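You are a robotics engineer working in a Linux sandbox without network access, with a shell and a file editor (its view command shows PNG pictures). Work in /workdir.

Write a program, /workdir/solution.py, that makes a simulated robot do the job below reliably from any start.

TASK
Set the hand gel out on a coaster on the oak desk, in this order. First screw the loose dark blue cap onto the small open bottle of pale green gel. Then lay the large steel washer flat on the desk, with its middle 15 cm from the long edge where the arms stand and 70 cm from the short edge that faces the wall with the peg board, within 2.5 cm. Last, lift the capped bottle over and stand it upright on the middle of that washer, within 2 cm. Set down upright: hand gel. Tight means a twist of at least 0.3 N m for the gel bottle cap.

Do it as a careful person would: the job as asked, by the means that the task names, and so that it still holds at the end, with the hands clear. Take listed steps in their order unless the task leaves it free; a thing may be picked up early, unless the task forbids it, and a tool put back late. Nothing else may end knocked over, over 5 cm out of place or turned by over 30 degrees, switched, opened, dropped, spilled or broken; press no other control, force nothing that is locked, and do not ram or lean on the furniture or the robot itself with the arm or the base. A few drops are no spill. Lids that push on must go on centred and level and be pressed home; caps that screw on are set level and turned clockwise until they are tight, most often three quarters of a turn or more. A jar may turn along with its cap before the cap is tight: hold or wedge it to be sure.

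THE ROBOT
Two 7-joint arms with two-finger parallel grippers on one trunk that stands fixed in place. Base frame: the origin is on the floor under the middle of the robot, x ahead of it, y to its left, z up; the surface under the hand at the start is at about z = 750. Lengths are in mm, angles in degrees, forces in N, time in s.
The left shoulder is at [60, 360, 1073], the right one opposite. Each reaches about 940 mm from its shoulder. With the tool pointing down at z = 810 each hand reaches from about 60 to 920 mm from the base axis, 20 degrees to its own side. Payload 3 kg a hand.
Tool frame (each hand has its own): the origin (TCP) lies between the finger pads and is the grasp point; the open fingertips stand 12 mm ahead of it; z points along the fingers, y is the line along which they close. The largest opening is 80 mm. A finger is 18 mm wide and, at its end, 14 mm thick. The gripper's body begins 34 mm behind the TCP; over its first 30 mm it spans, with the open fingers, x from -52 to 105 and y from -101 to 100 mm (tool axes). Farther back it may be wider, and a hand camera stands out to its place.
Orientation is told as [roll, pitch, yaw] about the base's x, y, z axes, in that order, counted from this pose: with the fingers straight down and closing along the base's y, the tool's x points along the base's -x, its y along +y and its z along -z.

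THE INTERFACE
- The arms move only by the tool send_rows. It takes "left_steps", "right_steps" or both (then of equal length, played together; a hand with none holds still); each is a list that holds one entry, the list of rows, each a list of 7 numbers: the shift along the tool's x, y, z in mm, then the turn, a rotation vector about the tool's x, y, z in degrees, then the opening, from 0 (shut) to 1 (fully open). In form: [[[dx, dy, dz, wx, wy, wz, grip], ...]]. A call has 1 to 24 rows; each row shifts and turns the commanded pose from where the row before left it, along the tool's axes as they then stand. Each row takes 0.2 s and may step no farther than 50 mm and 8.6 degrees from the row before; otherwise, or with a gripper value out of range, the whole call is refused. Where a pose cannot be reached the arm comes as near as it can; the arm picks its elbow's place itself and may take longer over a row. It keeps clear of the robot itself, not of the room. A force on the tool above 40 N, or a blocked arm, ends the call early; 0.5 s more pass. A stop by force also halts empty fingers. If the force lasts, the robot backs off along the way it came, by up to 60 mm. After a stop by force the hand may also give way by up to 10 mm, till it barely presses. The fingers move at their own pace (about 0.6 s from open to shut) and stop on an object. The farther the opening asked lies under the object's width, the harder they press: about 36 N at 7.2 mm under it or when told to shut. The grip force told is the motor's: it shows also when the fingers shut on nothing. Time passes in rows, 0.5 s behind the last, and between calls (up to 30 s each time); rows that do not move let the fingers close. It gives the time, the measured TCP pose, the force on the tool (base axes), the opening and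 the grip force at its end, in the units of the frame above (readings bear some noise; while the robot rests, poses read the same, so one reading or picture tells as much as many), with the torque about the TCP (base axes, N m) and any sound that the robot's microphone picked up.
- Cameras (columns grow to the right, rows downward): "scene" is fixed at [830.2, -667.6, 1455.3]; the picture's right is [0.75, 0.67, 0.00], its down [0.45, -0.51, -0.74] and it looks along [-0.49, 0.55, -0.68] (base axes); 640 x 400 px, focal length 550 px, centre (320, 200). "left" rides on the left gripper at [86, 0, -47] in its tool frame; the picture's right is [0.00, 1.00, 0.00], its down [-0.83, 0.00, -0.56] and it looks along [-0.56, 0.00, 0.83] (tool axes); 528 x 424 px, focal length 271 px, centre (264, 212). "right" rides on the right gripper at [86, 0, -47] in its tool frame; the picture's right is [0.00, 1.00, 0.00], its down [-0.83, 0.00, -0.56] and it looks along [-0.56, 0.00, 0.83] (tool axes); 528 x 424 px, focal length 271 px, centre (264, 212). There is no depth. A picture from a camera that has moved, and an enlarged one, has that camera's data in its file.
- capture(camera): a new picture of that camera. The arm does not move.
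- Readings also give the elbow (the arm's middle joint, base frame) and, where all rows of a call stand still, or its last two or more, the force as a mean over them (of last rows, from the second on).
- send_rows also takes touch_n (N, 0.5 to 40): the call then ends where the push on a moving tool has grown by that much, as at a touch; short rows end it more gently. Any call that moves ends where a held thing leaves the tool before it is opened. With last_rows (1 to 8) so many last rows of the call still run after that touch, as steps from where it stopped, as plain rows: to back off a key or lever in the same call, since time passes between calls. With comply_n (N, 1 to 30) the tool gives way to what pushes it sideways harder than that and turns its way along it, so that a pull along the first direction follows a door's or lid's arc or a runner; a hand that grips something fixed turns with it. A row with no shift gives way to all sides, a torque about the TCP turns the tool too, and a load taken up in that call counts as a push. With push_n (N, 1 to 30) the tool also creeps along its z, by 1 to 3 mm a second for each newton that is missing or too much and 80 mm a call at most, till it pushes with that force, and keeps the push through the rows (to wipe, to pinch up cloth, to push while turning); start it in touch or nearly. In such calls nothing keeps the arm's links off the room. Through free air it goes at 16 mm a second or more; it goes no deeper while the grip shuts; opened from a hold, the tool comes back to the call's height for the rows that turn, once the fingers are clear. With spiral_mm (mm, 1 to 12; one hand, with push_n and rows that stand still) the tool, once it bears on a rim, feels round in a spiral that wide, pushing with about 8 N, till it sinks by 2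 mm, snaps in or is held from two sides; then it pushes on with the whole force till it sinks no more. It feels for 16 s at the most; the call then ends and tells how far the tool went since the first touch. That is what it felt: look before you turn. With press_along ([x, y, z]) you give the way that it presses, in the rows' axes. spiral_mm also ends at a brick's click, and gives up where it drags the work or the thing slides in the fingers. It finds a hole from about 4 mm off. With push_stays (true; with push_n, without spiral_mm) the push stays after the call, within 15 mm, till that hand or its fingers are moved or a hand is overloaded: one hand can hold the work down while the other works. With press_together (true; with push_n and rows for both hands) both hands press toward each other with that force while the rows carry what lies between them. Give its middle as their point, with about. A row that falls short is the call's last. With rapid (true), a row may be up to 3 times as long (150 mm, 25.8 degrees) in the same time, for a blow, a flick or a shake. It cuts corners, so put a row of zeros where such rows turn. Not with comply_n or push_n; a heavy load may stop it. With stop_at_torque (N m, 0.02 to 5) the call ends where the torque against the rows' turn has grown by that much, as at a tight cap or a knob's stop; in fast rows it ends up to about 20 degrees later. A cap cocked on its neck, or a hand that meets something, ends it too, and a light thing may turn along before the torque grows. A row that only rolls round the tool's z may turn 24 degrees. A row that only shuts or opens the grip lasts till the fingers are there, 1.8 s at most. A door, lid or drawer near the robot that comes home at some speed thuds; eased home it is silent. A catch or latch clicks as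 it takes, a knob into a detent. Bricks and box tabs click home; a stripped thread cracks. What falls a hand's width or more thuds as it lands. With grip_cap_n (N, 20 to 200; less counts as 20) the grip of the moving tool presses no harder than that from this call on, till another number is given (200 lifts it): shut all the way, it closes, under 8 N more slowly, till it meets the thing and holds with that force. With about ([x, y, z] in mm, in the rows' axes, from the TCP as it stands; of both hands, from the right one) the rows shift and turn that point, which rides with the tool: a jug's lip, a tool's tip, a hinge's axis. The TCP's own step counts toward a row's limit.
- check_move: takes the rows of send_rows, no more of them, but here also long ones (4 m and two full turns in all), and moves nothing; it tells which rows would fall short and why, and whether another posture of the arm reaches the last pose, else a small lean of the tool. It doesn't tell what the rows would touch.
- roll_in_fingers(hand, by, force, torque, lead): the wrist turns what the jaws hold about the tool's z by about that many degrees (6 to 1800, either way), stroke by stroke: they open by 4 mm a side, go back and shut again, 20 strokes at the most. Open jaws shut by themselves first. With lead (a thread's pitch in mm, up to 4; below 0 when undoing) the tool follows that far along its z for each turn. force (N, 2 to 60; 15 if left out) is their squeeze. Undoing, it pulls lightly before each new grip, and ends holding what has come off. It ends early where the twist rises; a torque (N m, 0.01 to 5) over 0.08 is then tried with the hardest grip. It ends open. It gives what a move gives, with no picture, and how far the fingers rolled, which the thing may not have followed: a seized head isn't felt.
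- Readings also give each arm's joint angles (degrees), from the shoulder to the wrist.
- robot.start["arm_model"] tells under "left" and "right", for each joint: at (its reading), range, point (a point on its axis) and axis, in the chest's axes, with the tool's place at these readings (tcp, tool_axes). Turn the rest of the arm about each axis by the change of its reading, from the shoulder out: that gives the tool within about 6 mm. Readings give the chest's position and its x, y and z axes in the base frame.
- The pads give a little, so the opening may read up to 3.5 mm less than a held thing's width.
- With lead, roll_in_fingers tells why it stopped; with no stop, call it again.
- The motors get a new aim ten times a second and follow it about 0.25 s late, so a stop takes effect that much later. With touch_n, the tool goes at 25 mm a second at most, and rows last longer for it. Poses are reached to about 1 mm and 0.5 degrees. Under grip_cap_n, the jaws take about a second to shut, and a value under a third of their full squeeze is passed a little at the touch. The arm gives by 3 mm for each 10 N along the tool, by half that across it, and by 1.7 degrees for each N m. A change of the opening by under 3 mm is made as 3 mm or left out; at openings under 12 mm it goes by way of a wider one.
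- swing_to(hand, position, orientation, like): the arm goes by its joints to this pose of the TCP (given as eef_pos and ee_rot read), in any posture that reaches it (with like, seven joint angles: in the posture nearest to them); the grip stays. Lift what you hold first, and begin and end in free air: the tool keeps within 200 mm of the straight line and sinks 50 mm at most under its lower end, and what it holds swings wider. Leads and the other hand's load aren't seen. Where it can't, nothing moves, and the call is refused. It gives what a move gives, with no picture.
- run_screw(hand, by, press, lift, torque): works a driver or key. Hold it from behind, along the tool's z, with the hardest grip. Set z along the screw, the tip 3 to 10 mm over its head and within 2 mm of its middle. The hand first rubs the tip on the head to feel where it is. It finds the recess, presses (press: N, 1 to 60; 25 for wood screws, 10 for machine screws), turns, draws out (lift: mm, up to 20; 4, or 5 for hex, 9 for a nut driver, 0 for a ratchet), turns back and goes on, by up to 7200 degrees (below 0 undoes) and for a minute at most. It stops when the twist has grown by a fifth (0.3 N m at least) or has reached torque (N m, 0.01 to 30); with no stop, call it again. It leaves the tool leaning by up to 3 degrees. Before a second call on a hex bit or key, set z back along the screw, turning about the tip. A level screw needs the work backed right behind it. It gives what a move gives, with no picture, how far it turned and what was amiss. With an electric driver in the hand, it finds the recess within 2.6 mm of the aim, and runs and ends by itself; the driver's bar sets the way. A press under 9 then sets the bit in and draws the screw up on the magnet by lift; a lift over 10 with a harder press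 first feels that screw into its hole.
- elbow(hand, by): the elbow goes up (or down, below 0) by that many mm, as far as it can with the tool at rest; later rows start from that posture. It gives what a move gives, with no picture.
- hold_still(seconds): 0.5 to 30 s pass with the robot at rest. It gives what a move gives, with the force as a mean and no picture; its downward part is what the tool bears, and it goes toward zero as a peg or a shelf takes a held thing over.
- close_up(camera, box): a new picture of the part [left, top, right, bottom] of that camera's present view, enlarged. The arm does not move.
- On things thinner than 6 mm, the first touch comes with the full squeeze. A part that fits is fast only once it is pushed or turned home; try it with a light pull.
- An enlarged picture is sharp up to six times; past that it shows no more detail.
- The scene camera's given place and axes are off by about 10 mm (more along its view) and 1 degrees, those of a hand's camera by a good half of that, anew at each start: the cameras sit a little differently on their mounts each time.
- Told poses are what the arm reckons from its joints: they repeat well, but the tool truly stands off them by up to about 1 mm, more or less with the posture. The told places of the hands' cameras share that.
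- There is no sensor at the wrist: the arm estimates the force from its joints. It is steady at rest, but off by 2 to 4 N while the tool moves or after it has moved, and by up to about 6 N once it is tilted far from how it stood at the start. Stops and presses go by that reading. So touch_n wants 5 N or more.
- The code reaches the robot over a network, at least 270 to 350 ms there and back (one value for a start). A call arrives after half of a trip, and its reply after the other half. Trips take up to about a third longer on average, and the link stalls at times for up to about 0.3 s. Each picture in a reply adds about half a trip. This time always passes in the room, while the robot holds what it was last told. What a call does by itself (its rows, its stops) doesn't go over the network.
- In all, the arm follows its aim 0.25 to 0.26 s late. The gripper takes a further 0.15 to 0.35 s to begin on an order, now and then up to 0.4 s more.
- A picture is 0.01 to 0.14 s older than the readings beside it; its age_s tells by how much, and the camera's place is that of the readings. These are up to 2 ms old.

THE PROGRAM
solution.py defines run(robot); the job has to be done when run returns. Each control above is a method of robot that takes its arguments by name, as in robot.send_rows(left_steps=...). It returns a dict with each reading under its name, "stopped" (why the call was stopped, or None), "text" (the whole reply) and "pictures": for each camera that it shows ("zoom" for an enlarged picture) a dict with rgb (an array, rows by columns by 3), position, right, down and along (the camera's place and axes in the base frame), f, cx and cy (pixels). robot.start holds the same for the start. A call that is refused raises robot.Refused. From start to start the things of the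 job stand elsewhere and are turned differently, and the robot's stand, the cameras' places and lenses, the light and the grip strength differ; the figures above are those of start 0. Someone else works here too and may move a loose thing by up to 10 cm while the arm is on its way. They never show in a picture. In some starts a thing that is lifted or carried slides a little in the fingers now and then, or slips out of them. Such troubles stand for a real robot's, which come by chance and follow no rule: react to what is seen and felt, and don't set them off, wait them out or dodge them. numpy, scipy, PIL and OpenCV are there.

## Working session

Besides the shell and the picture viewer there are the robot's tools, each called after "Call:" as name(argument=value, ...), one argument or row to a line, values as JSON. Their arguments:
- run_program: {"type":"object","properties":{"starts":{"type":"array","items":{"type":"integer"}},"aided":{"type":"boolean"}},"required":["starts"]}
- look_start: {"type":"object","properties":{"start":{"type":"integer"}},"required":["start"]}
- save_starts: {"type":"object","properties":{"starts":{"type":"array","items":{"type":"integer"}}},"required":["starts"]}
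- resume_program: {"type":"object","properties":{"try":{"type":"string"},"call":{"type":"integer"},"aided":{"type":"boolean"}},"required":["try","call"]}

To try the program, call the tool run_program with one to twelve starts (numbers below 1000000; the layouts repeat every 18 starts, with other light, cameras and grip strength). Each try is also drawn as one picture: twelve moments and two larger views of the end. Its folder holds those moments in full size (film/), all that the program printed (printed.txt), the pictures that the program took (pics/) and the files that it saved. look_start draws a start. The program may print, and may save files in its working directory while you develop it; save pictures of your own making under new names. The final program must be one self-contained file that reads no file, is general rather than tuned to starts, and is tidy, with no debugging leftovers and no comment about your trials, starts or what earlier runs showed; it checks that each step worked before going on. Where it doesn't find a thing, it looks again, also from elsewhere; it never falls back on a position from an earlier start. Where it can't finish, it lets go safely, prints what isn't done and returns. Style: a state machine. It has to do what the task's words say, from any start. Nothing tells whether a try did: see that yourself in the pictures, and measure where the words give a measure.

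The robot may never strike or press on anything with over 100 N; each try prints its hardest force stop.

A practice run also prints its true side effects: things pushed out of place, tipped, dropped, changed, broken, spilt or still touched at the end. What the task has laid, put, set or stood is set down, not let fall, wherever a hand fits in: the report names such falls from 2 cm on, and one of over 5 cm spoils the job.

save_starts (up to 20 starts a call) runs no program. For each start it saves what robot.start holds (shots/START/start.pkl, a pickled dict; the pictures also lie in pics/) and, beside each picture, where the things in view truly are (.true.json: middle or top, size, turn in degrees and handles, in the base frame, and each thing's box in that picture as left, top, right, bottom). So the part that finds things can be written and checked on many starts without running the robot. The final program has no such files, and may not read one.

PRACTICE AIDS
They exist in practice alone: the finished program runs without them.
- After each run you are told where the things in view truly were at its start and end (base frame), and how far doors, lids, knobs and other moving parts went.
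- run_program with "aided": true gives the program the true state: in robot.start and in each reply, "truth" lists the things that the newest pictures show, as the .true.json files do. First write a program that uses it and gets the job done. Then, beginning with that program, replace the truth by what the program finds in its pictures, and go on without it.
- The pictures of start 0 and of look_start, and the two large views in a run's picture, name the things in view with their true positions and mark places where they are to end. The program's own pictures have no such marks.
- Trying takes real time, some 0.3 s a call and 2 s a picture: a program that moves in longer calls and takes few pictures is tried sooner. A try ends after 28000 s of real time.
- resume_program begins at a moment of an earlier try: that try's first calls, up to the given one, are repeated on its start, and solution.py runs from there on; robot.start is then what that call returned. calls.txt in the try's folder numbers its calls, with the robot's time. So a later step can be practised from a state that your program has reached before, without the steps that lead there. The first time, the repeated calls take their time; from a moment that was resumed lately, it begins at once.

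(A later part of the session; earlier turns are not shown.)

View /workdir/tmp/scenes0.png

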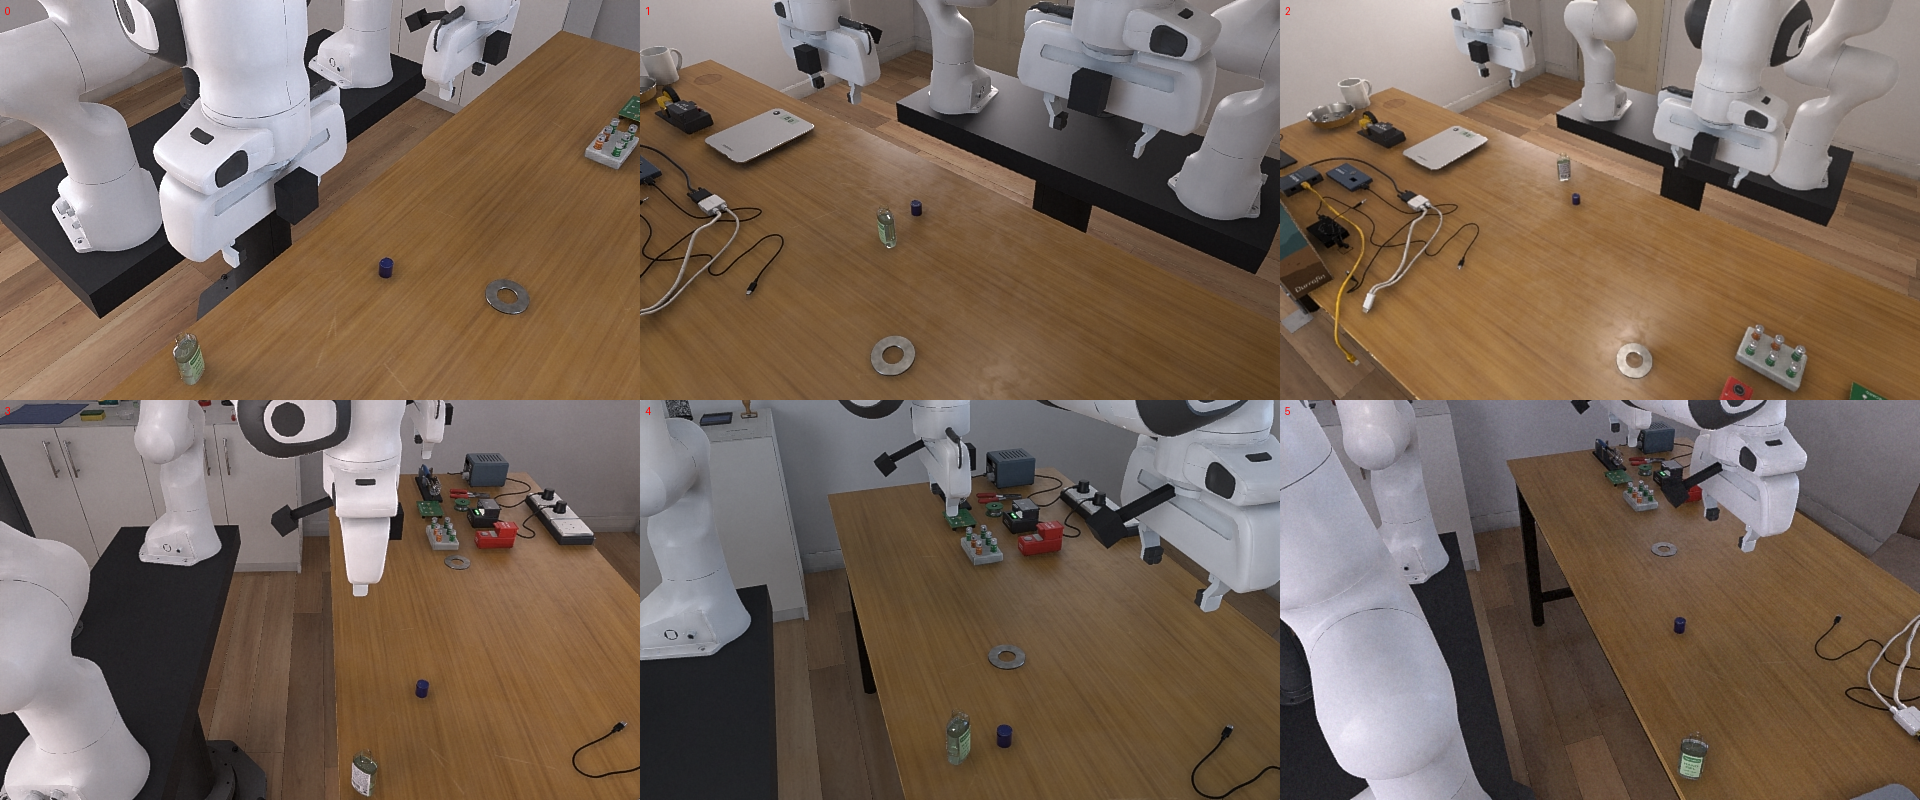

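View /workdir/tmp/scenes1.png

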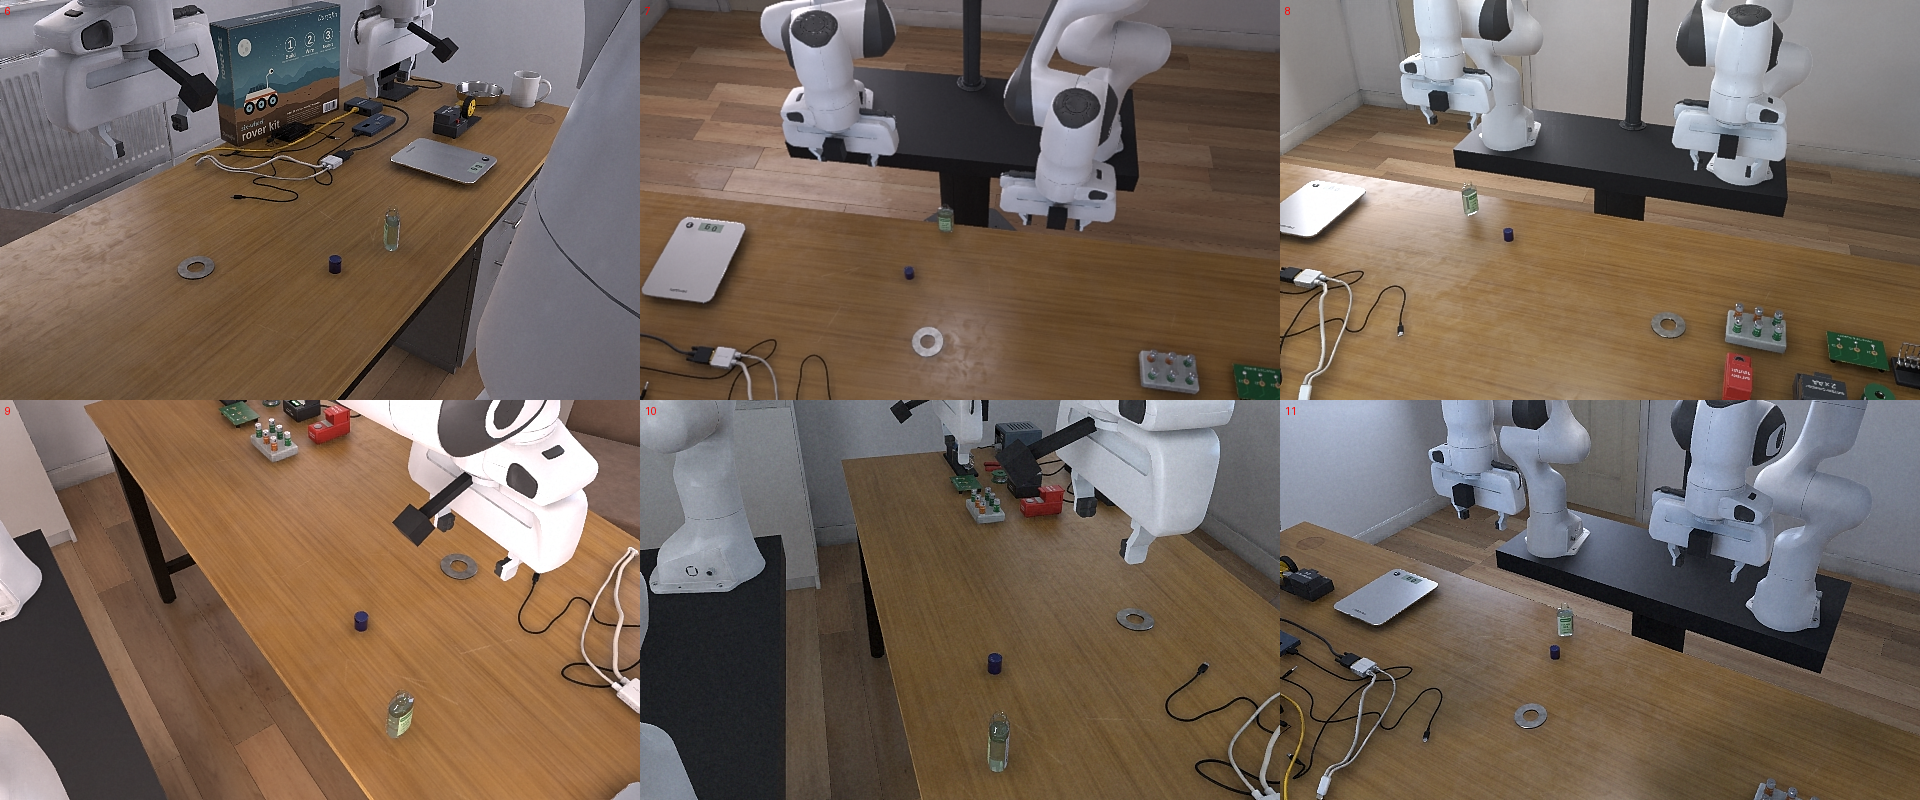

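View /workdir/tmp/scenes2.png

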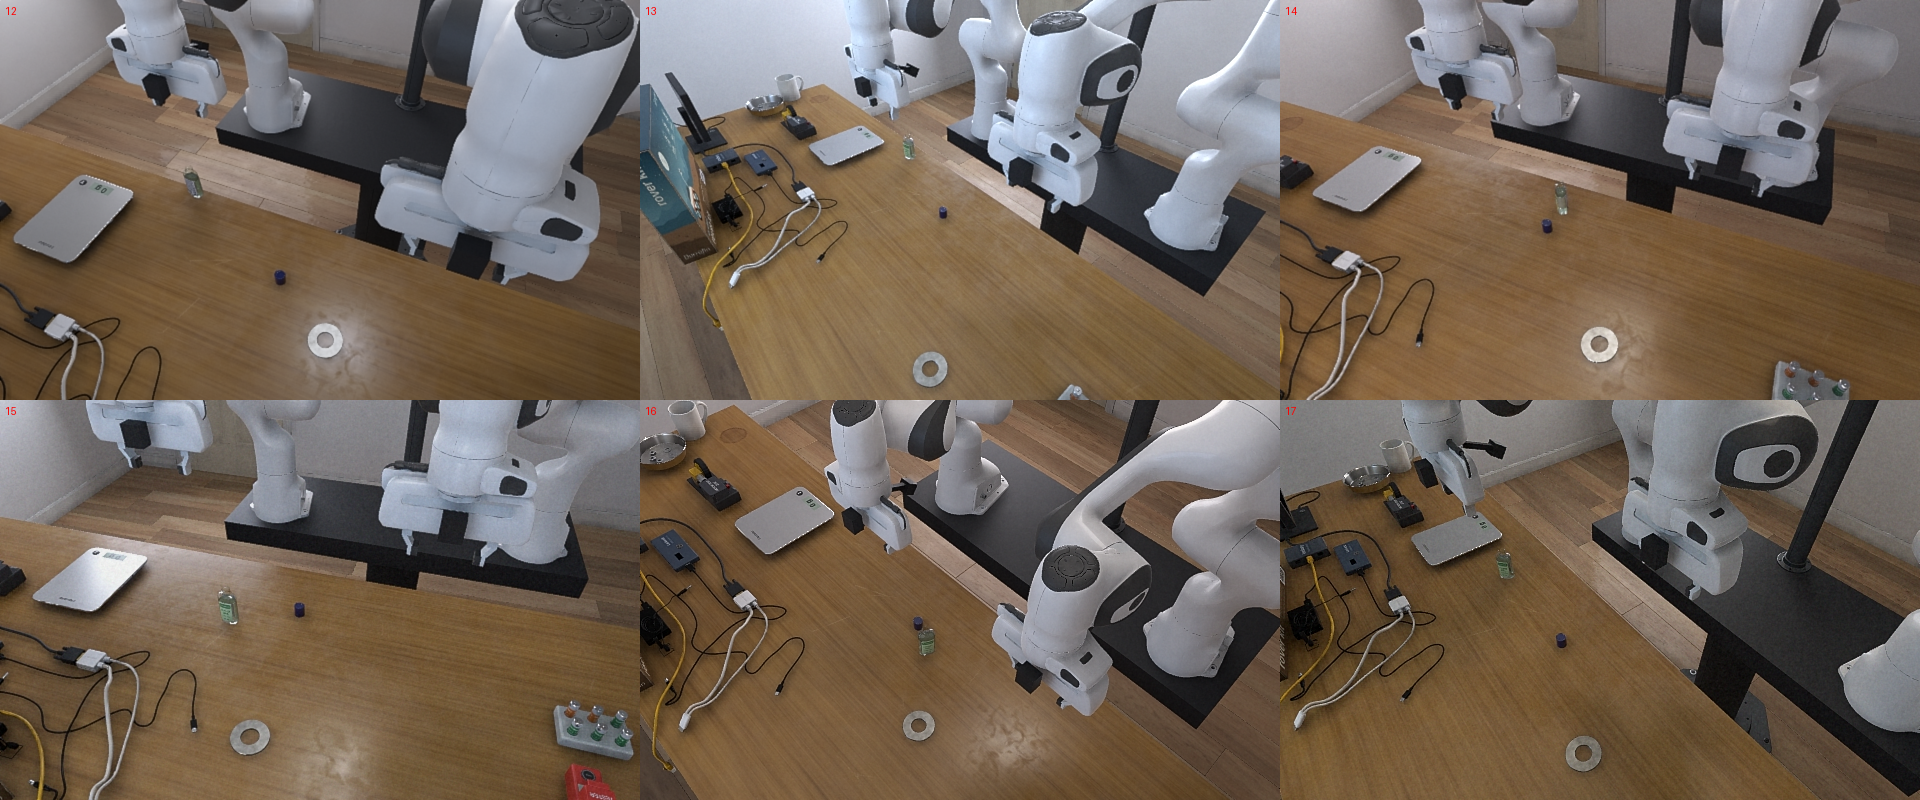

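View /workdir/runs/002_start1/pics/000_scene.png

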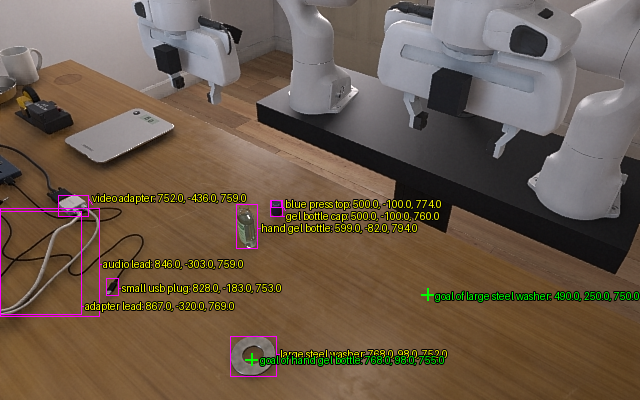

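View /workdir/runs/002_start1/pics/000_left.png

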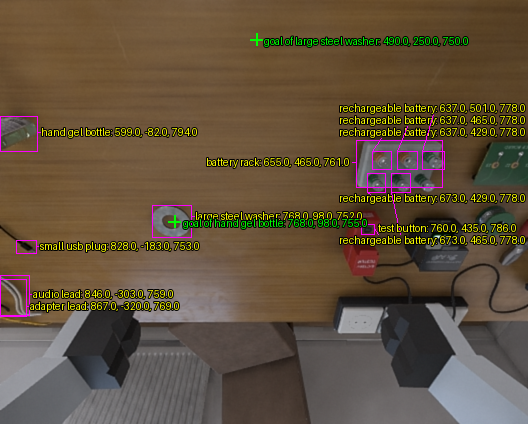

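View /workdir/runs/002_start1/pics/000_right.png

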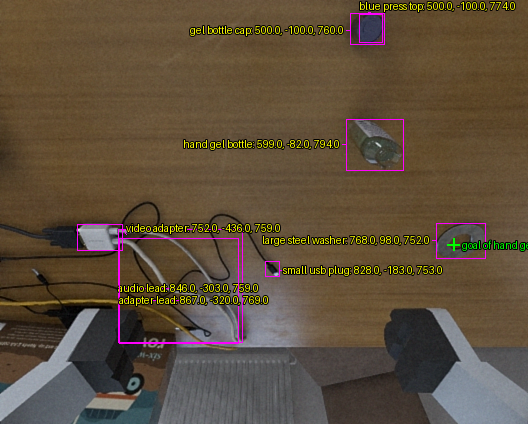

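```bash
cd /workdir; cat > lib0.py <<'E'
import numpy as np, math, pickle
from scipy.spatial.transform import Rotation as Rot
R0=np.diag([-1.,1,-1])
def ori(r=0,p=0,y=0): return Rot.from_euler('xyz',[r,p,y],degrees=True).as_matrix()@R0
def eul(R): return Rot.from_matrix(R@R0.T).as_euler('xyz',degrees=True)
def Rz(a): return Rot.from_euler('z',a,degrees=True).as_matrix()
def lean(yaw,pitch):
    "tool pointing toward heading yaw, pitch degrees up from straight down, camera trailing below for pitch>0"
    return Rz(yaw)@ori(0,-pitch,0)
class Bot:
    def __init__(s,robot):
        s.r=robot; s.last=robot.start; s.grip={h:min(1,robot.start[h+'_grip_width']/80) for h in('left','right')}; s.truth={}
        s.note(robot.start)
    def note(s,o):
        if 'left_eef_pos' in o: s.last=o
        t=o.get('truth')
        if t:
            for x in (t['things'] if isinstance(t,dict) else t): s.truth[x['name']]=x
        return o
    def pose(s,h): return np.array(s.last[h+'_eef_pos'],float),ori(*s.last[h+'_ee_rot'])
    def rows(s,h,p,R,g=None,v=45,w=8):
        p0,Ra=s.pose(h)
        if R is None: R=Ra
        if g is not None: s.grip[h]=g
        d=np.array(p,float)-p0; rv=Rot.from_matrix(Ra.T@R).as_rotvec()
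        n=max(1,math.ceil(np.linalg.norm(d)/v),math.ceil(np.degrees(np.linalg.norm(rv))/w))
        out=[]
        for i in range(n):
            Ri=Ra@Rot.from_rotvec(rv*i/n).as_matrix()
            out.append([*map(float,Ri.T@d/n),*map(float,np.degrees(rv)/n),float(s.grip[h])])
        return out
    def send(s,h,rows,**k):
        for i in range(0,len(rows),24):
            o=s.note(s.r.send_rows(**{h+'_steps':[rows[i:i+24]]},**k))
            if o['stopped']: print('stopped',o['stopped']); break
        return o
    def move(s,h,p,R=None,g=None,v=45,w=8,**k):
        o=s.send(h,s.rows(h,p,R,g,v,w),**k)
        s.show(h,p)
        return o
    def show(s,h,p=None):
        o=s.last
        print(h,'t',o['time_s'],'aim',None if p is None else np.round(p,1),'pos',o[h+'_eef_pos'],o[h+'_ee_rot'],'F',o[h+'_wrist_force'],'M',o[h+'_moment'],'w',o[h+'_grip_width'],o[h+'_grasp_force'],'q',o[h+'_joint angles'])
    def setgrip(s,h,g,**k):
        s.grip[h]=g
        o=s.send(h,[[0,0,0,0,0,0,g]],**k); s.show(h); return o
    def cap(s,c):
        o=s.note(s.r.capture(camera=c)); return o['pictures'][c]
E
cat > solution.py <<'E'
import sys,os
sys.path.insert(0,'/workdir')
print(os.getcwd(),os.listdir('.'))
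from lib0 import *
def run(robot):
    b=Bot(robot)
    print(robot.start.keys()); print(type(robot.start['truth']))
    B=np.array(b.truth['hand gel bottle']['centre']); C=np.array(b.truth['gel bottle cap']['centre']); W=np.array(b.truth['large steel washer']['centre'])
    o=b.move('left',[450,500,1100],ori(0,0,0))
    print(o['text']); print(o.keys(), o['pictures'].keys())
    b.cap('left')
    b.move('left',[450,600,1100],lean(90,20)); b.cap('left')
    b.move('left',[450,600,1100],lean(90,60)); b.cap('left')
    b.move('right',[B[0],B[1],900],ori()); b.cap('right')
    b.move('right',[B[0]-40,B[1],830],ori()); o=robot.capture(camera='right'); print(o['text']); print(o.keys())
    o=robot.close_up(camera='right',box=[132,60,396,272]); print(o['text'],{k:v for k,v in o['pictures']['zoom'].items() if k!='rgb'},o['pictures']['zoom']['rgb'].shape)
    b.move('right',[B[0]-40,B[1],900],ori())
    b.move('right',[C[0],C[1],900],ori())
    b.move('right',[C[0],C[1],800],ori()); b.cap('right')
    b.move('right',[W[0],W[1],800],ori()); b.cap('right')
    b.move('right',[W[0],W[1],950],ori())
E
```

```text
(no output)
```

Call:
run_program(
  starts=[15],
  aided=true,
)

```text
start 15: the program ran to its end; ended at 25 s after 18 calls; force stops 0; side effects: none; picture: runs/003_start15/film.png
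truly, at the start (base frame, mm): hand gel bottle middle [563.0, -287.0, 794.0], turned 86.0 degrees; large steel washer middle [820.0, -133.0, 752.0], turned 146.0 degrees; oak desk top top [475.0, 150.0, 750.0], turned -90.0 degrees; rechargeable battery middle [637.0, 379.0, 778.0], turned 95.0 degrees; rechargeable battery middle [673.0, 379.0, 778.0], turned -16.0 degrees; test button middle [760.0, 385.0, 786.0], slid to -0.0 (shut 0.0, open 2.0); blue press top middle [500.0, -150.0, 774.0], turned to 0.0 degrees (shut 0.0, open 20.0); rechargeable battery middle [637.0, 415.0, 778.0], turned 58.0 degrees; rechargeable battery middle [673.0, 415.0, 778.0], turned -53.0 degrees; video adapter middle [752.0, -486.0, 759.0], turned 0.0 degrees; battery tester lid middle [811.0, 385.0, 806.0], turned to -0.0 degrees (shut 0.0, open 125.0); gel bottle cap middle [500.0, -150.0, 760.0], turned -90.0 degrees; battery rack middle [655.0, 415.0, 761.0], turned -90.0 degrees; battery tester middle [792.0, 385.0, 779.0], turned -90.0 degrees; monitor lead plug middle [752.0, -541.0, 758.0], turned 0.0 degrees; front thumb screw middle [739.0, -560.0, 758.0], turned to 0.0 degrees (shut 0.0, open 720.0)
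truly, at the end (base frame, mm): hand gel bottle middle [563.0, -287.0, 794.0], turned 86.0 degrees; large steel washer middle [820.0, -133.0, 752.0], turned 146.0 degrees; oak desk top top [475.0, 150.0, 750.0], turned -90.0 degrees; small usb plug middle [828.0, -233.0, 753.0], turned -58.0 degrees; audio lead middle [846.0, -353.0, 759.0]; adapter lead middle [867.0, -370.0, 769.0]; white video plug middle [1008.0, -295.0, 765.0], turned -82.0 degrees; barrel plug middle [989.0, -410.0, 754.0], turned 178.0 degrees; power lead middle [832.0, -456.0, 754.0]; usb lead middle [842.0, -466.0, 752.0]; rechargeable battery middle [637.0, 451.0, 778.0], turned 21.0 degrees; video adapter middle [752.0, -486.0, 759.0], turned 0.0 degrees; rechargeable battery middle [637.0, 415.0, 778.0], turned 58.0 degrees; rechargeable battery middle [673.0, 451.0, 778.0], turned -90.0 degrees; clip microphone middle [951.0, -495.0, 768.0], turned -90.0 degrees; rechargeable battery middle [637.0, 379.0, 778.0], turned 95.0 degrees
truly, parts that move: test button slides from 0 (shut) to 2 (open) mm: -0 at the start, -0 to -0 on the way, -0 at the end; blue press top turns from 0 (shut) to 20 (open) degrees: 0 at the start, 0 to 0 on the way, 0 at the end; battery tester lid turns from 0 (shut) to 125 (open) degrees: -0 at the start, -0 to -0 on the way, -0 at the end; front thumb screw turns from 0 (shut) to 720 (open) degrees: 0 at the start, 0 to 0 on the way, 0 at the end; back thumb screw turns from 0 (shut) to 720 (open) degrees: 0 at the start, 0 to 0 on the way, 0 at the end
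.2, 1072.8]
chest axes: [[1.0, 0.0001, 0.0], [-0.0001, 1.0, 0.0001], [0.0, -0.0001, 1.0]]
dict_keys(['stopped', 'text', 'time_s', 'left_eef_pos', 'left_ee_rot', 'left_wrist_force', 'left_moment', 'left_grip_width', 'left_grasp_force', 'left_joint angles', 'left_elbow', 'right_eef_pos', 'right_ee_rot', 'right_wrist_force', 'right_moment', 'right_grip_width', 'right_grasp_force', 'right_joint angles', 'right_elbow', "left joints allow a turn about the tool's z of", 'chest position', 'chest axes', 'truth', 'pictures']) dict_keys([])
left t 6.6 aim [ 450  600 1100] pos [449.9, 600.8, 1099.9] [-0.1, -20.2, 90.2] F [1.4, -1.8, -1.9] M [0.24, 0.11, 0.18] w 79.9 0.1 q [-26.3, -21.3, 0.2, 139.8, -22.3, 54.4, 76.0]
left t 9.0 aim [ 450  600 1100] pos [450.3, 600.3, 1100.3] [0.1, -60.1, 90.0] F [0.4, -0.9, -1.7] M [0.49, 0.23, 0.16] w 79.9 0.2 q [-36.4, -22.6, 19.7, 147.6, -66.5, 55.1, 114.9]
right t 11.5 aim [ 563. -287.  900.] pos [563.1, -286.8, 900.8] [-0.1, 0.1, 0.0] F [1.0, 2.0, -0.9] M [-0.31, 0.24, 0.15] w 79.9 0.0 q [3.0, 9.0, 5.2, 135.5, -1.5, 35.7, 9.4]
right t 13.3 aim [ 523. -287.  830.] pos [522.4, -287.0, 828.5] [0.1, -0.2, 0.1] F [1.1, 1.1, 0.6] M [-0.1, 0.18, -0.12] w 79.9 0.1 q [3.7, 14.2, 4.8, 143.5, -2.9, 22.2, 10.9]
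taken
dict_keys(['stopped', 'text', 'taken', 'truth', 'pictures'])
2.00 times; it has an f, cx and cy of its own {'position': array([ 437. , -287.4,  876.5]), 'right': array([-0.0014,  1.    ,  0.0013]), 'down': array([8.259e-01, 4.000e-04, 5.639e-01]), 'along': array([ 0.5639,  0.002 , -0.8259]), 'f': 542.4, 'cx': 264.0, 'cy': 304.0, 'age_s': 0.046} (424, 528, 3)
right t 15.7 aim [ 523. -287.  900.] pos [523.1, -287.7, 900.9] [0.0, 0.0, 0.0] F [1.1, 0.6, -1.5] M [-0.11, 0.13, -0.22] w 79.9 0.1 q [3.1, 3.4, 5.7, 143.4, -0.6, 33.2, 9.3]
right t 17.4 aim [ 500. -150.  900.] pos [500.1, -148.9, 899.6] [-0.2, 0.0, 0.0] F [1.3, 0.8, -1.2] M [-0.12, 0.17, -0.01] w 79.9 0.1 q [12.6, 6.4, 12.9, 139.6, -2.8, 34.3, 27.7]
right t 18.9 aim [ 500. -150.  800.] pos [500.2, -150.4, 800.8] [0.0, 0.1, 0.1] F [-0.1, 0.7, 0.1] M [-0.1, -0.02, -0.05] w 79.9 0.1 q [14.7, 21.1, 9.4, 138.7, -9.6, 20.8, 32.3]
right t 22.1 aim [ 820. -133.  800.] pos [819.7, -134.1, 799.7] [0.0, 0.2, 0.1] F [0.5, 0.9, -0.9] M [-0.04, 0.19, -0.03] w 79.9 0.1 q [13.3, 70.0, 6.8, 46.7, -7.1, 63.8, 18.7]
right t 24.3 aim [ 820. -133.  950.] pos [820.0, -133.0, 949.8] [0.1, -0.2, 0.0] F [1.5, 2.1, -0.3] M [-0.26, 0.35, -0.02] w 79.9 0.1 q [13.4, 58.3, 7.1, 45.9, -6.2, 75.9, 18.6]
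```

```bash
cd /workdir; ls -R runs/003_start15; head -32 runs/003_start15/printed.txt; cat runs/003_start15/calls.txt | cut -c1-200 | head -8; cat > tmp/mont.py <<'E'
import sys
from PIL import Image,ImageDraw
def mont(files,out,cols=3,scale=1):
    ims=[Image.open(f).convert('RGB') if isinstance(f,str) else Image.fromarray(f) for f in files]
    ims=[i.resize((int(i.width*scale),int(i.height*scale)),Image.LANCZOS) for i in ims]
    w=max(i.width for i in ims);h=max(i.height for i in ims)
    rows=(len(ims)+cols-1)//cols
    im=Image.new('RGB',(w*cols,h*rows))
    for k,i in enumerate(ims):
        ImageDraw.Draw(i).text((3,3),files[k].split('/')[-1] if isinstance(files[k],str) else str(k),fill='red')
        im.paste(i,((k%cols)*w,(k//cols)*h))
    im.save(out)
if __name__=='__main__': mont(sys.argv[4:],sys.argv[1],int(sys.argv[2]),float(sys.argv[3]))
E
python3 tmp/mont.py tmp/m.png 3 1 $(ls runs/003_start15/pics/*.png | grep -v /000_)
```

```text
runs/003_start15:
calls.txt
film
film.png
pics
printed.txt
solution.py

runs/003_start15/film:
00_0s.png
01_0s.png
02_7s.png
03_7s.png
04_12s.png
05_12s.png
06_17s.png
07_17s.png
08_22s.png
09_22s.png
10_25s.png
11_25s.png

runs/003_start15/pics:
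000_left.json
000_left.png
000_right.json
000_right.png
000_scene.json
000_scene.png
002_left.json
002_left.png
005_left.json
005_left.png
007_left.json
007_left.png
009_right.json
009_right.png
012_right.json
012_right.png
013_zoom.json
013_zoom.png
018_right.json
018_right.png
020_right.json
020_right.png
/workdir/runs/003_start15 ['.link', 'solution.py', 'printed.txt', 'pics']
dict_keys(['stopped', 'text', 'time_s', 'left_eef_pos', 'left_ee_rot', 'left_wrist_force', 'left_moment', 'left_grip_width', 'left_grasp_force', 'left_joint angles', 'left_elbow', 'right_eef_pos', 'right_ee_rot', 'right_wrist_force', 'right_moment', 'right_grip_width', 'right_grasp_force', 'right_joint angles', 'right_elbow', 'chest position', 'chest axes', 'truth', 'pictures', 'arm_model'])
<class 'list'>
left t 2.7 aim [ 450  500 1100] pos [449.4, 499.6, 1100.1] [-0.2, 0.0, -0.1] F [0.2, -2.4, -0.4] M [0.12, 0.03, -0.06] w 79.9 0.0 q [-1.3, -25.8, -16.7, 139.6, -7.7, 65.6, -13.3]
time_s: 2.7
left_eef_pos: [449.4, 499.6, 1100.1]
left_ee_rot: [-0.2, 0.0, -0.1]
left_wrist_force: [0.2, -2.4, -0.4]
left_moment: [0.12, 0.03, -0.06]
left_grip_width: 79.9
left_grasp_force: 0.0
left_joint angles: [-1.3, -25.8, -16.7, 139.6, -7.7, 65.6, -13.3]
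left_elbow: [-6.9, 381.9, 1392.0]
right_eef_pos: [572.3, -368.9, 1097.5]
right_ee_rot: [0.0, 0.1, 0.0]
right_wrist_force: [0.4, 1.4, -1.0]
right_moment: [-0.41, 0.11, -0.06]
right_grip_width: 79.9
right_grasp_force: 0.0
right_joint angles: [-1.8, -7.1, 0.7, 122.8, 0.1, 64.5, -1.1]
right_elbow: [103.0, -359.9, 1397.0]
left joints allow a turn about the tool's z of: [240.0, -140.0]
chest position: [0.1, -0.2, 1072.8]
chest axes: [[1.0, 0.0001, 0.0], [-0.0001, 1.0, 0.0001], [0.0, -0.0001, 1.0]]
dict_keys(['stopped', 'text', 'time_s', 'left_eef_pos', 'left_ee_rot', 'left_wrist_force', 'left_moment', 'left_grip_width', 'left_grasp_force', 'left_joint angles', 'left_elbow', 'right_eef_pos', 'right_ee_rot', 'right_wrist_force', 'right_moment', 'right_grip_width', 'right_grasp_force', 'right_joint angles', 'right_elbow', "left joints allow a turn about the tool's z of", 'chest position', 'chest axes', 'truth', 'pictures']) dict_keys([])
left t 6.6 aim [ 450  600 1100] pos [449.9, 600.8, 1099.9] [-0.1, -20.2, 90.2] F [1.4, -1.8, -1.9] M [0.24, 0.11, 0.18] w 79.9 0.1 q [-26.3, -21.3, 0.2, 139.8, -22.3, 54.4, 76.0]
left t 9.0 aim [ 450  600 1100] pos [450.3, 600.3, 1100.3] [0.1, -60.1, 90.0] F [0.4, -0.9, -1.7] M [0.49, 0.23, 0.16] w 79.9 0.2 q [-36.4, -22.6, 19.7, 147.6, -66.5, 55.1, 114.9]
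right t 11.5 aim [ 563. -287.  900.] pos [563.1, -286.8, 900.8] [-0.1, 0.1, 0.0] F [1.0, 2.0, -0.9] M [-0.31, 0.24, 0.15] w 79.9 0.0 q [3.0, 9.0, 5.2, 135.5, -1.5, 35.7, 9.4]
right t 13.3 aim [ 523. -287.  830.] pos [522.4, -287.0, 828.5] [0.1, -0.2, 0.1] F [1.1, 1.1, 0.6] M [-0.1, 0.18, -0.12] w 79.9 0.1 q [3.7, 14.2, 4.8, 143.5, -2.9, 22.2, 10.9]
taken
dict_keys(['stopped', 'text', 'taken', 'truth', 'pictures'])
2.00 times; it has an f, cx and cy of its own {'position': array([ 437. , -287.4,  876.5]), 'right': array([-0.0014,  1.    ,  0.0013]), 'down': array([8.259e-01, 4.000e-04, 5.639e-01]), 'along': array([ 0.5639,  0.002 , -0.8259]), 'f': 542.4, 'cx': 264.0, 'cy': 304.0, 'age_s': 0.046} (424, 528, 3)
1 2.7 s send_rows
2 3.1 s capture
3 6.6 s send_rows
4 6.9 s capture
5 9.0 s send_rows
6 9.4 s capture
7 11.5 s send_rows
8 11.9 s capture
```

View /workdir/tmp/m.png

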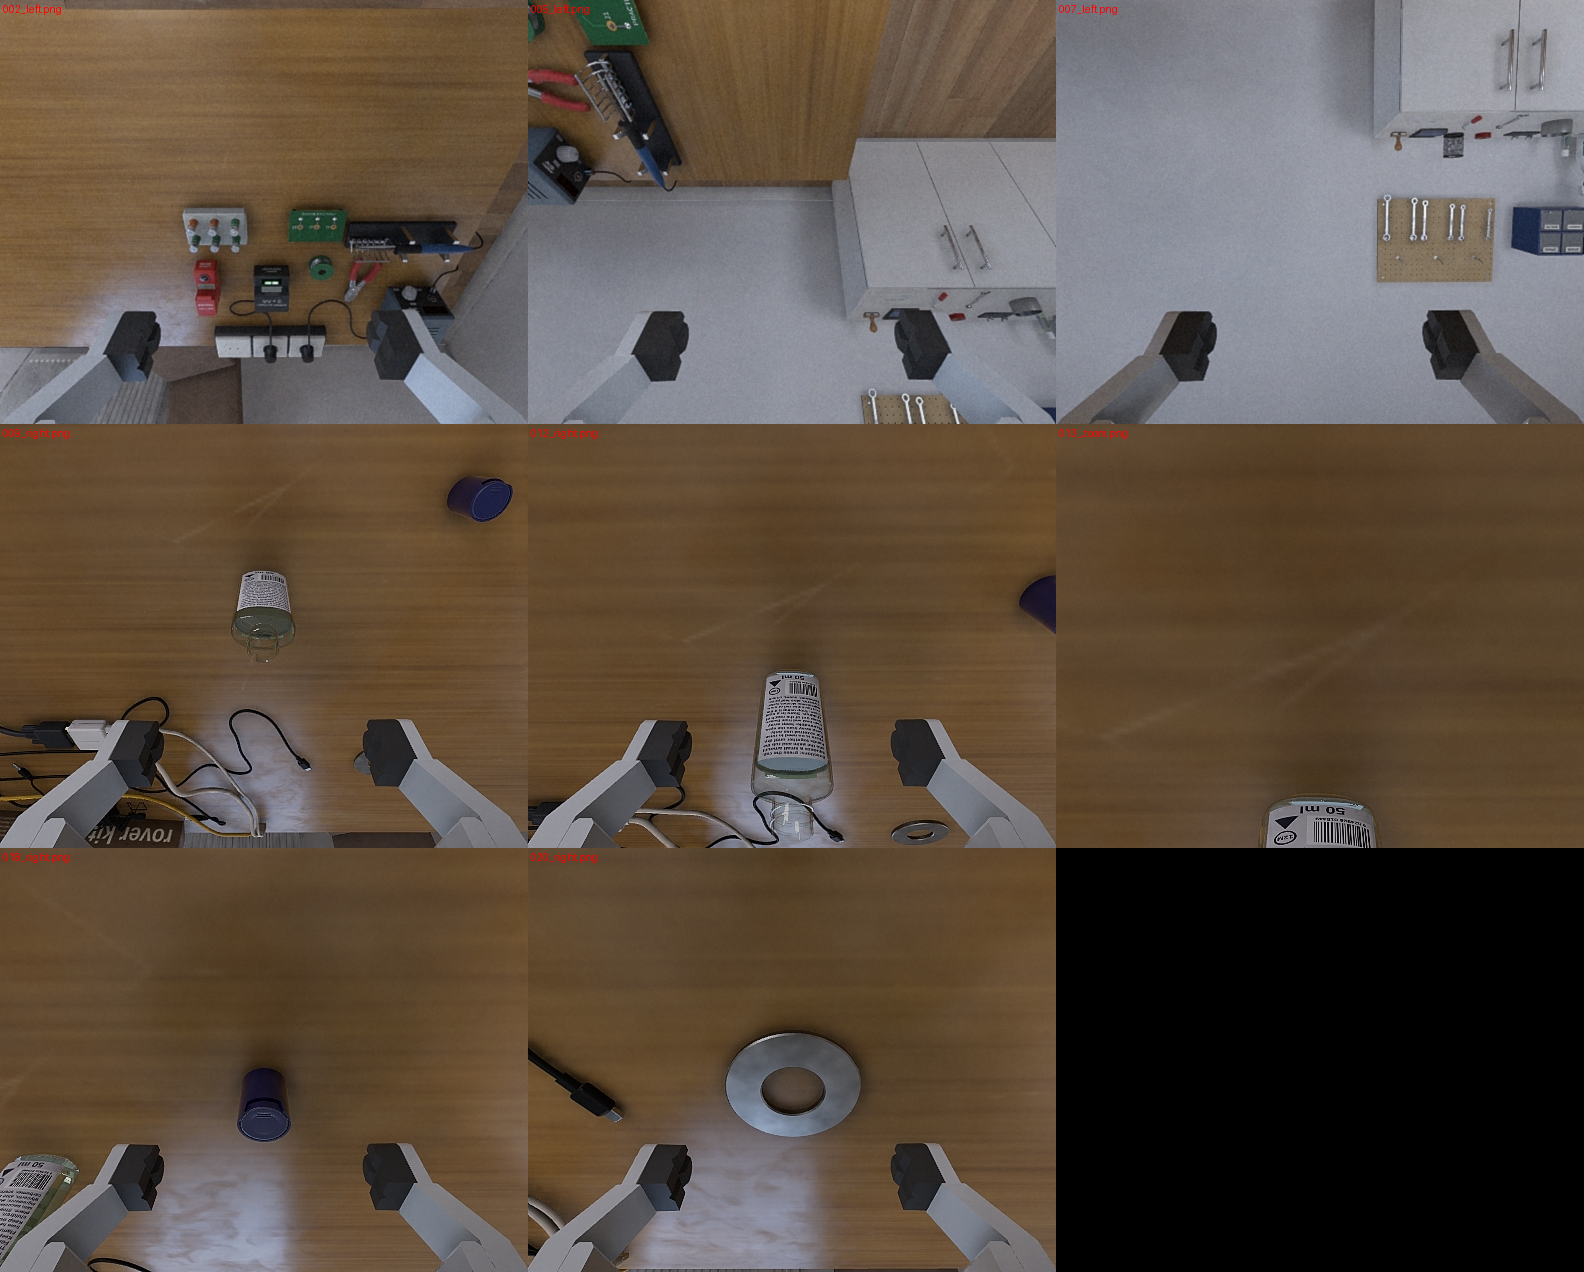

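```bash
cd /workdir; cat > solution.py <<'E'
import sys,os
sys.path.insert(0,'/workdir')
from lib0 import *
def zoom(b,c,P,half):
    p=b.cap(c); d=np.array(P)-p['position']
    u=p['cx']+p['f']*d@p['right']/(d@p['along']); v=p['cy']+p['f']*d@p['down']/(d@p['along'])
    b.r.close_up(camera=c,box=[int(max(0,u-half)),int(max(0,v-half)),int(min(528,u+half)),int(min(424,v+half))])
def run(robot):
    b=Bot(robot)
    B=np.array(b.truth['hand gel bottle']['centre']); C=np.array(b.truth['gel bottle cap']['centre']); W=np.array(b.truth['large steel washer']['centre'])
    b.move('right',[B[0]-20,B[1],950],lean(0,0))
    b.move('right',[B[0]-90,B[1],880],lean(0,45)); zoom(b,'right',B,90)
    b.move('right',[B[0]-90,B[1],930],lean(0,45))
    b.move('right',[B[0],B[1]-90,930],lean(90,45))
    b.move('right',[B[0],B[1]-90,870],lean(90,45)); zoom(b,'right',B,90)
    b.move('right',[B[0],B[1]-90,950],lean(90,45))
    b.move('right',[C[0],C[1]-50,950],lean(90,45))
    b.move('right',[C[0],C[1]-20,900],lean(90,30)); zoom(b,'right',C,50)
    b.move('right',[500,-200,950],ori(0,0,90))
    b.move('left',[500,200,1000],lean(-90,0))
    b.move('left',[500,150,1000],lean(-90,56)); zoom(b,'left',[500,-200,1020],130)
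    b.move('right',[500,-200,950],ori(0,0,0)); zoom(b,'left',[500,-200,1020],130)
E
```

```text
(no output)
```

Call:
run_program(
  starts=[15],
  aided=true,
)

```text
start 15: the program ran to its end; ended at 28 s after 22 calls; force stops 0; side effects: none; picture: runs/004_start15/film.png
truly, at the start (base frame, mm): hand gel bottle middle [563.0, -287.0, 794.0], turned 86.0 degrees; large steel washer middle [820.0, -133.0, 752.0], turned 146.0 degrees; oak desk top top [475.0, 150.0, 750.0], turned -90.0 degrees; rechargeable battery middle [637.0, 379.0, 778.0], turned 95.0 degrees; rechargeable battery middle [673.0, 379.0, 778.0], turned -16.0 degrees; test button middle [760.0, 385.0, 786.0], slid to -0.0 (shut 0.0, open 2.0); blue press top middle [500.0, -150.0, 774.0], turned to 0.0 degrees (shut 0.0, open 20.0); rechargeable battery middle [637.0, 415.0, 778.0], turned 58.0 degrees; rechargeable battery middle [673.0, 415.0, 778.0], turned -53.0 degrees; video adapter middle [752.0, -486.0, 759.0], turned 0.0 degrees; battery tester lid middle [811.0, 385.0, 806.0], turned to -0.0 degrees (shut 0.0, open 125.0); gel bottle cap middle [500.0, -150.0, 760.0], turned -90.0 degrees; battery rack middle [655.0, 415.0, 761.0], turned -90.0 degrees; battery tester middle [792.0, 385.0, 779.0], turned -90.0 degrees; monitor lead plug middle [752.0, -541.0, 758.0], turned 0.0 degrees; front thumb screw middle [739.0, -560.0, 758.0], turned to 0.0 degrees (shut 0.0, open 720.0)
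truly, at the end (base frame, mm): hand gel bottle middle [563.0, -287.0, 794.0], turned 86.0 degrees; large steel washer middle [820.0, -133.0, 752.0], turned 146.0 degrees; oak desk top top [475.0, 150.0, 750.0], turned -90.0 degrees; blue press top middle [500.0, -150.0, 774.0], turned to 0.0 degrees (shut 0.0, open 20.0); gel bottle cap middle [500.0, -150.0, 760.0], turned -90.0 degrees; rechargeable battery middle [637.0, 379.0, 778.0], turned 95.0 degrees; rechargeable battery middle [673.0, 379.0, 778.0], turned -16.0 degrees; rechargeable battery middle [637.0, 415.0, 778.0], turned 58.0 degrees; small usb plug middle [828.0, -233.0, 753.0], turned -58.0 degrees; rechargeable battery middle [673.0, 415.0, 778.0], turned -53.0 degrees; battery rack middle [655.0, 415.0, 761.0], turned -90.0 degrees; rechargeable battery middle [637.0, 451.0, 778.0], turned 21.0 degrees; video adapter middle [752.0, -486.0, 759.0], turned 0.0 degrees; audio lead middle [846.0, -353.0, 759.0]; test button middle [760.0, 385.0, 786.0], slid to -0.0 (shut 0.0, open 2.0); rechargeable battery middle [673.0, 451.0, 778.0], turned -90.0 degrees
truly, parts that move: test button slides from 0 (shut) to 2 (open) mm: -0 at the start, -0 to -0 on the way, -0 at the end; blue press top turns from 0 (shut) to 20 (open) degrees: 0 at the start, 0 to 0 on the way, 0 at the end; battery tester lid turns from 0 (shut) to 125 (open) degrees: -0 at the start, -0 to -0 on the way, -0 at the end; front thumb screw turns from 0 (shut) to 720 (open) degrees: 0 at the start, 0 to 0 on the way, 0 at the end
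right t 1.5 aim [ 543. -287.  950.] pos [542.6, -287.2, 949.9] [-0.1, 0.1, 0.0] F [1.0, 1.1, -0.7] M [-0.14, 0.03, -0.1] w 79.9 0.1 q [2.7, 0.2, 5.9, 138.1, -0.1, 41.9, 8.7]
right t 5.1 aim [ 473. -287.  880.] pos [483.5, -286.6, 890.3] [0.0, -38.3, -0.1] F [1.5, -1.3, -1.0] M [-0.07, 0.01, 0.17] w 79.9 0.1 q [-105.7, -14.4, 119.3, 168.3, -1.9, -32.4, 20.7]
right t 7.3 aim [ 473. -287.  930.] pos [482.3, -286.1, 897.3] [0.2, -39.3, -0.3] F [0.7, -2.0, -1.1] M [-0.02, 0.11, 0.03] w 79.9 0.0 q [-102.8, -13.1, 117.1, 169.0, 0.4, -32.8, 18.7]
right t 8.5 aim [ 563. -377.  930.] pos [485.9, -290.0, 899.9] [-0.1, -39.0, 3.7] F [0.4, -0.7, 0.0] M [-0.19, 0.05, 0.0] w 79.9 0.1 q [-118.1, -8.6, 130.0, 168.7, 0.6, -32.7, 10.3]
right t 10.8 aim [ 563. -377.  870.] pos [493.7, -297.5, 900.2] [0.3, -39.0, 11.2] F [0.3, 0.2, -0.2] M [-0.24, 0.14, -0.21] w 79.9 0.0 q [-159.0, -6.5, 162.8, 167.3, -11.8, -32.9, 5.5]
right t 13.3 aim [ 563. -377.  950.] pos [501.0, -306.1, 906.0] [1.1, -39.3, 19.2] F [0.4, -0.3, -1.6] M [-0.09, -0.15, -0.32] w 79.9 0.1 q [-164.8, -7.6, 157.7, 163.4, -38.1, -32.9, 14.3]
right t 14.3 aim [ 500. -200.  950.] pos [500.5, -303.8, 906.9] [1.1, -39.3, 21.0] F [0.8, -0.1, -0.4] M [-0.18, -0.05, -0.17] w 79.9 0.1 q [-164.8, -7.8, 156.7, 162.7, -42.0, -33.0, 15.7]
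right t 16.1 aim [ 500. -170.  900.] pos [500.5, -257.6, 906.0] [-1.3, -35.9, 45.0] F [1.2, -1.7, 0.1] M [-0.01, -0.08, -0.22] w 79.9 0.1 q [-164.4, -12.5, 155.1, 149.3, -80.1, -32.6, 33.5]
right t 18.9 aim [ 500 -200  950] pos [498.5, -233.0, 924.0] [-4.7, -20.1, 65.6] F [0.1, -0.4, -0.7] M [0.01, -0.05, -0.13] w 79.9 0.1 q [-161.4, -14.8, 164.0, 124.7, -142.2, -32.7, 88.0]
left t 22.2 aim [ 500  200 1000] pos [499.4, 199.5, 1000.1] [0.2, -0.2, -90.1] F [1.9, -1.3, -0.7] M [0.17, 0.07, -0.01] w 79.9 0.2 q [15.4, -8.4, 4.6, 139.6, 1.1, 48.5, -70.9]
left t 24.4 aim [ 500  150 1000] pos [500.6, 149.7, 999.9] [-0.7, -55.8, -89.4] F [0.1, -0.1, 0.1] M [-0.15, -0.02, -0.13] w 79.9 0.0 q [20.5, -3.7, -9.6, 141.8, 71.7, 58.2, -129.2]
right t 26.9 aim [ 500 -200  950] pos [496.9, -227.5, 927.7] [-2.5, -17.6, 54.4] F [1.0, 0.5, -1.3] M [-0.24, -0.11, 0.1] w 79.9 0.1 q [-157.4, -14.5, 163.7, 122.6, -151.2, -32.6, 110.3]
```

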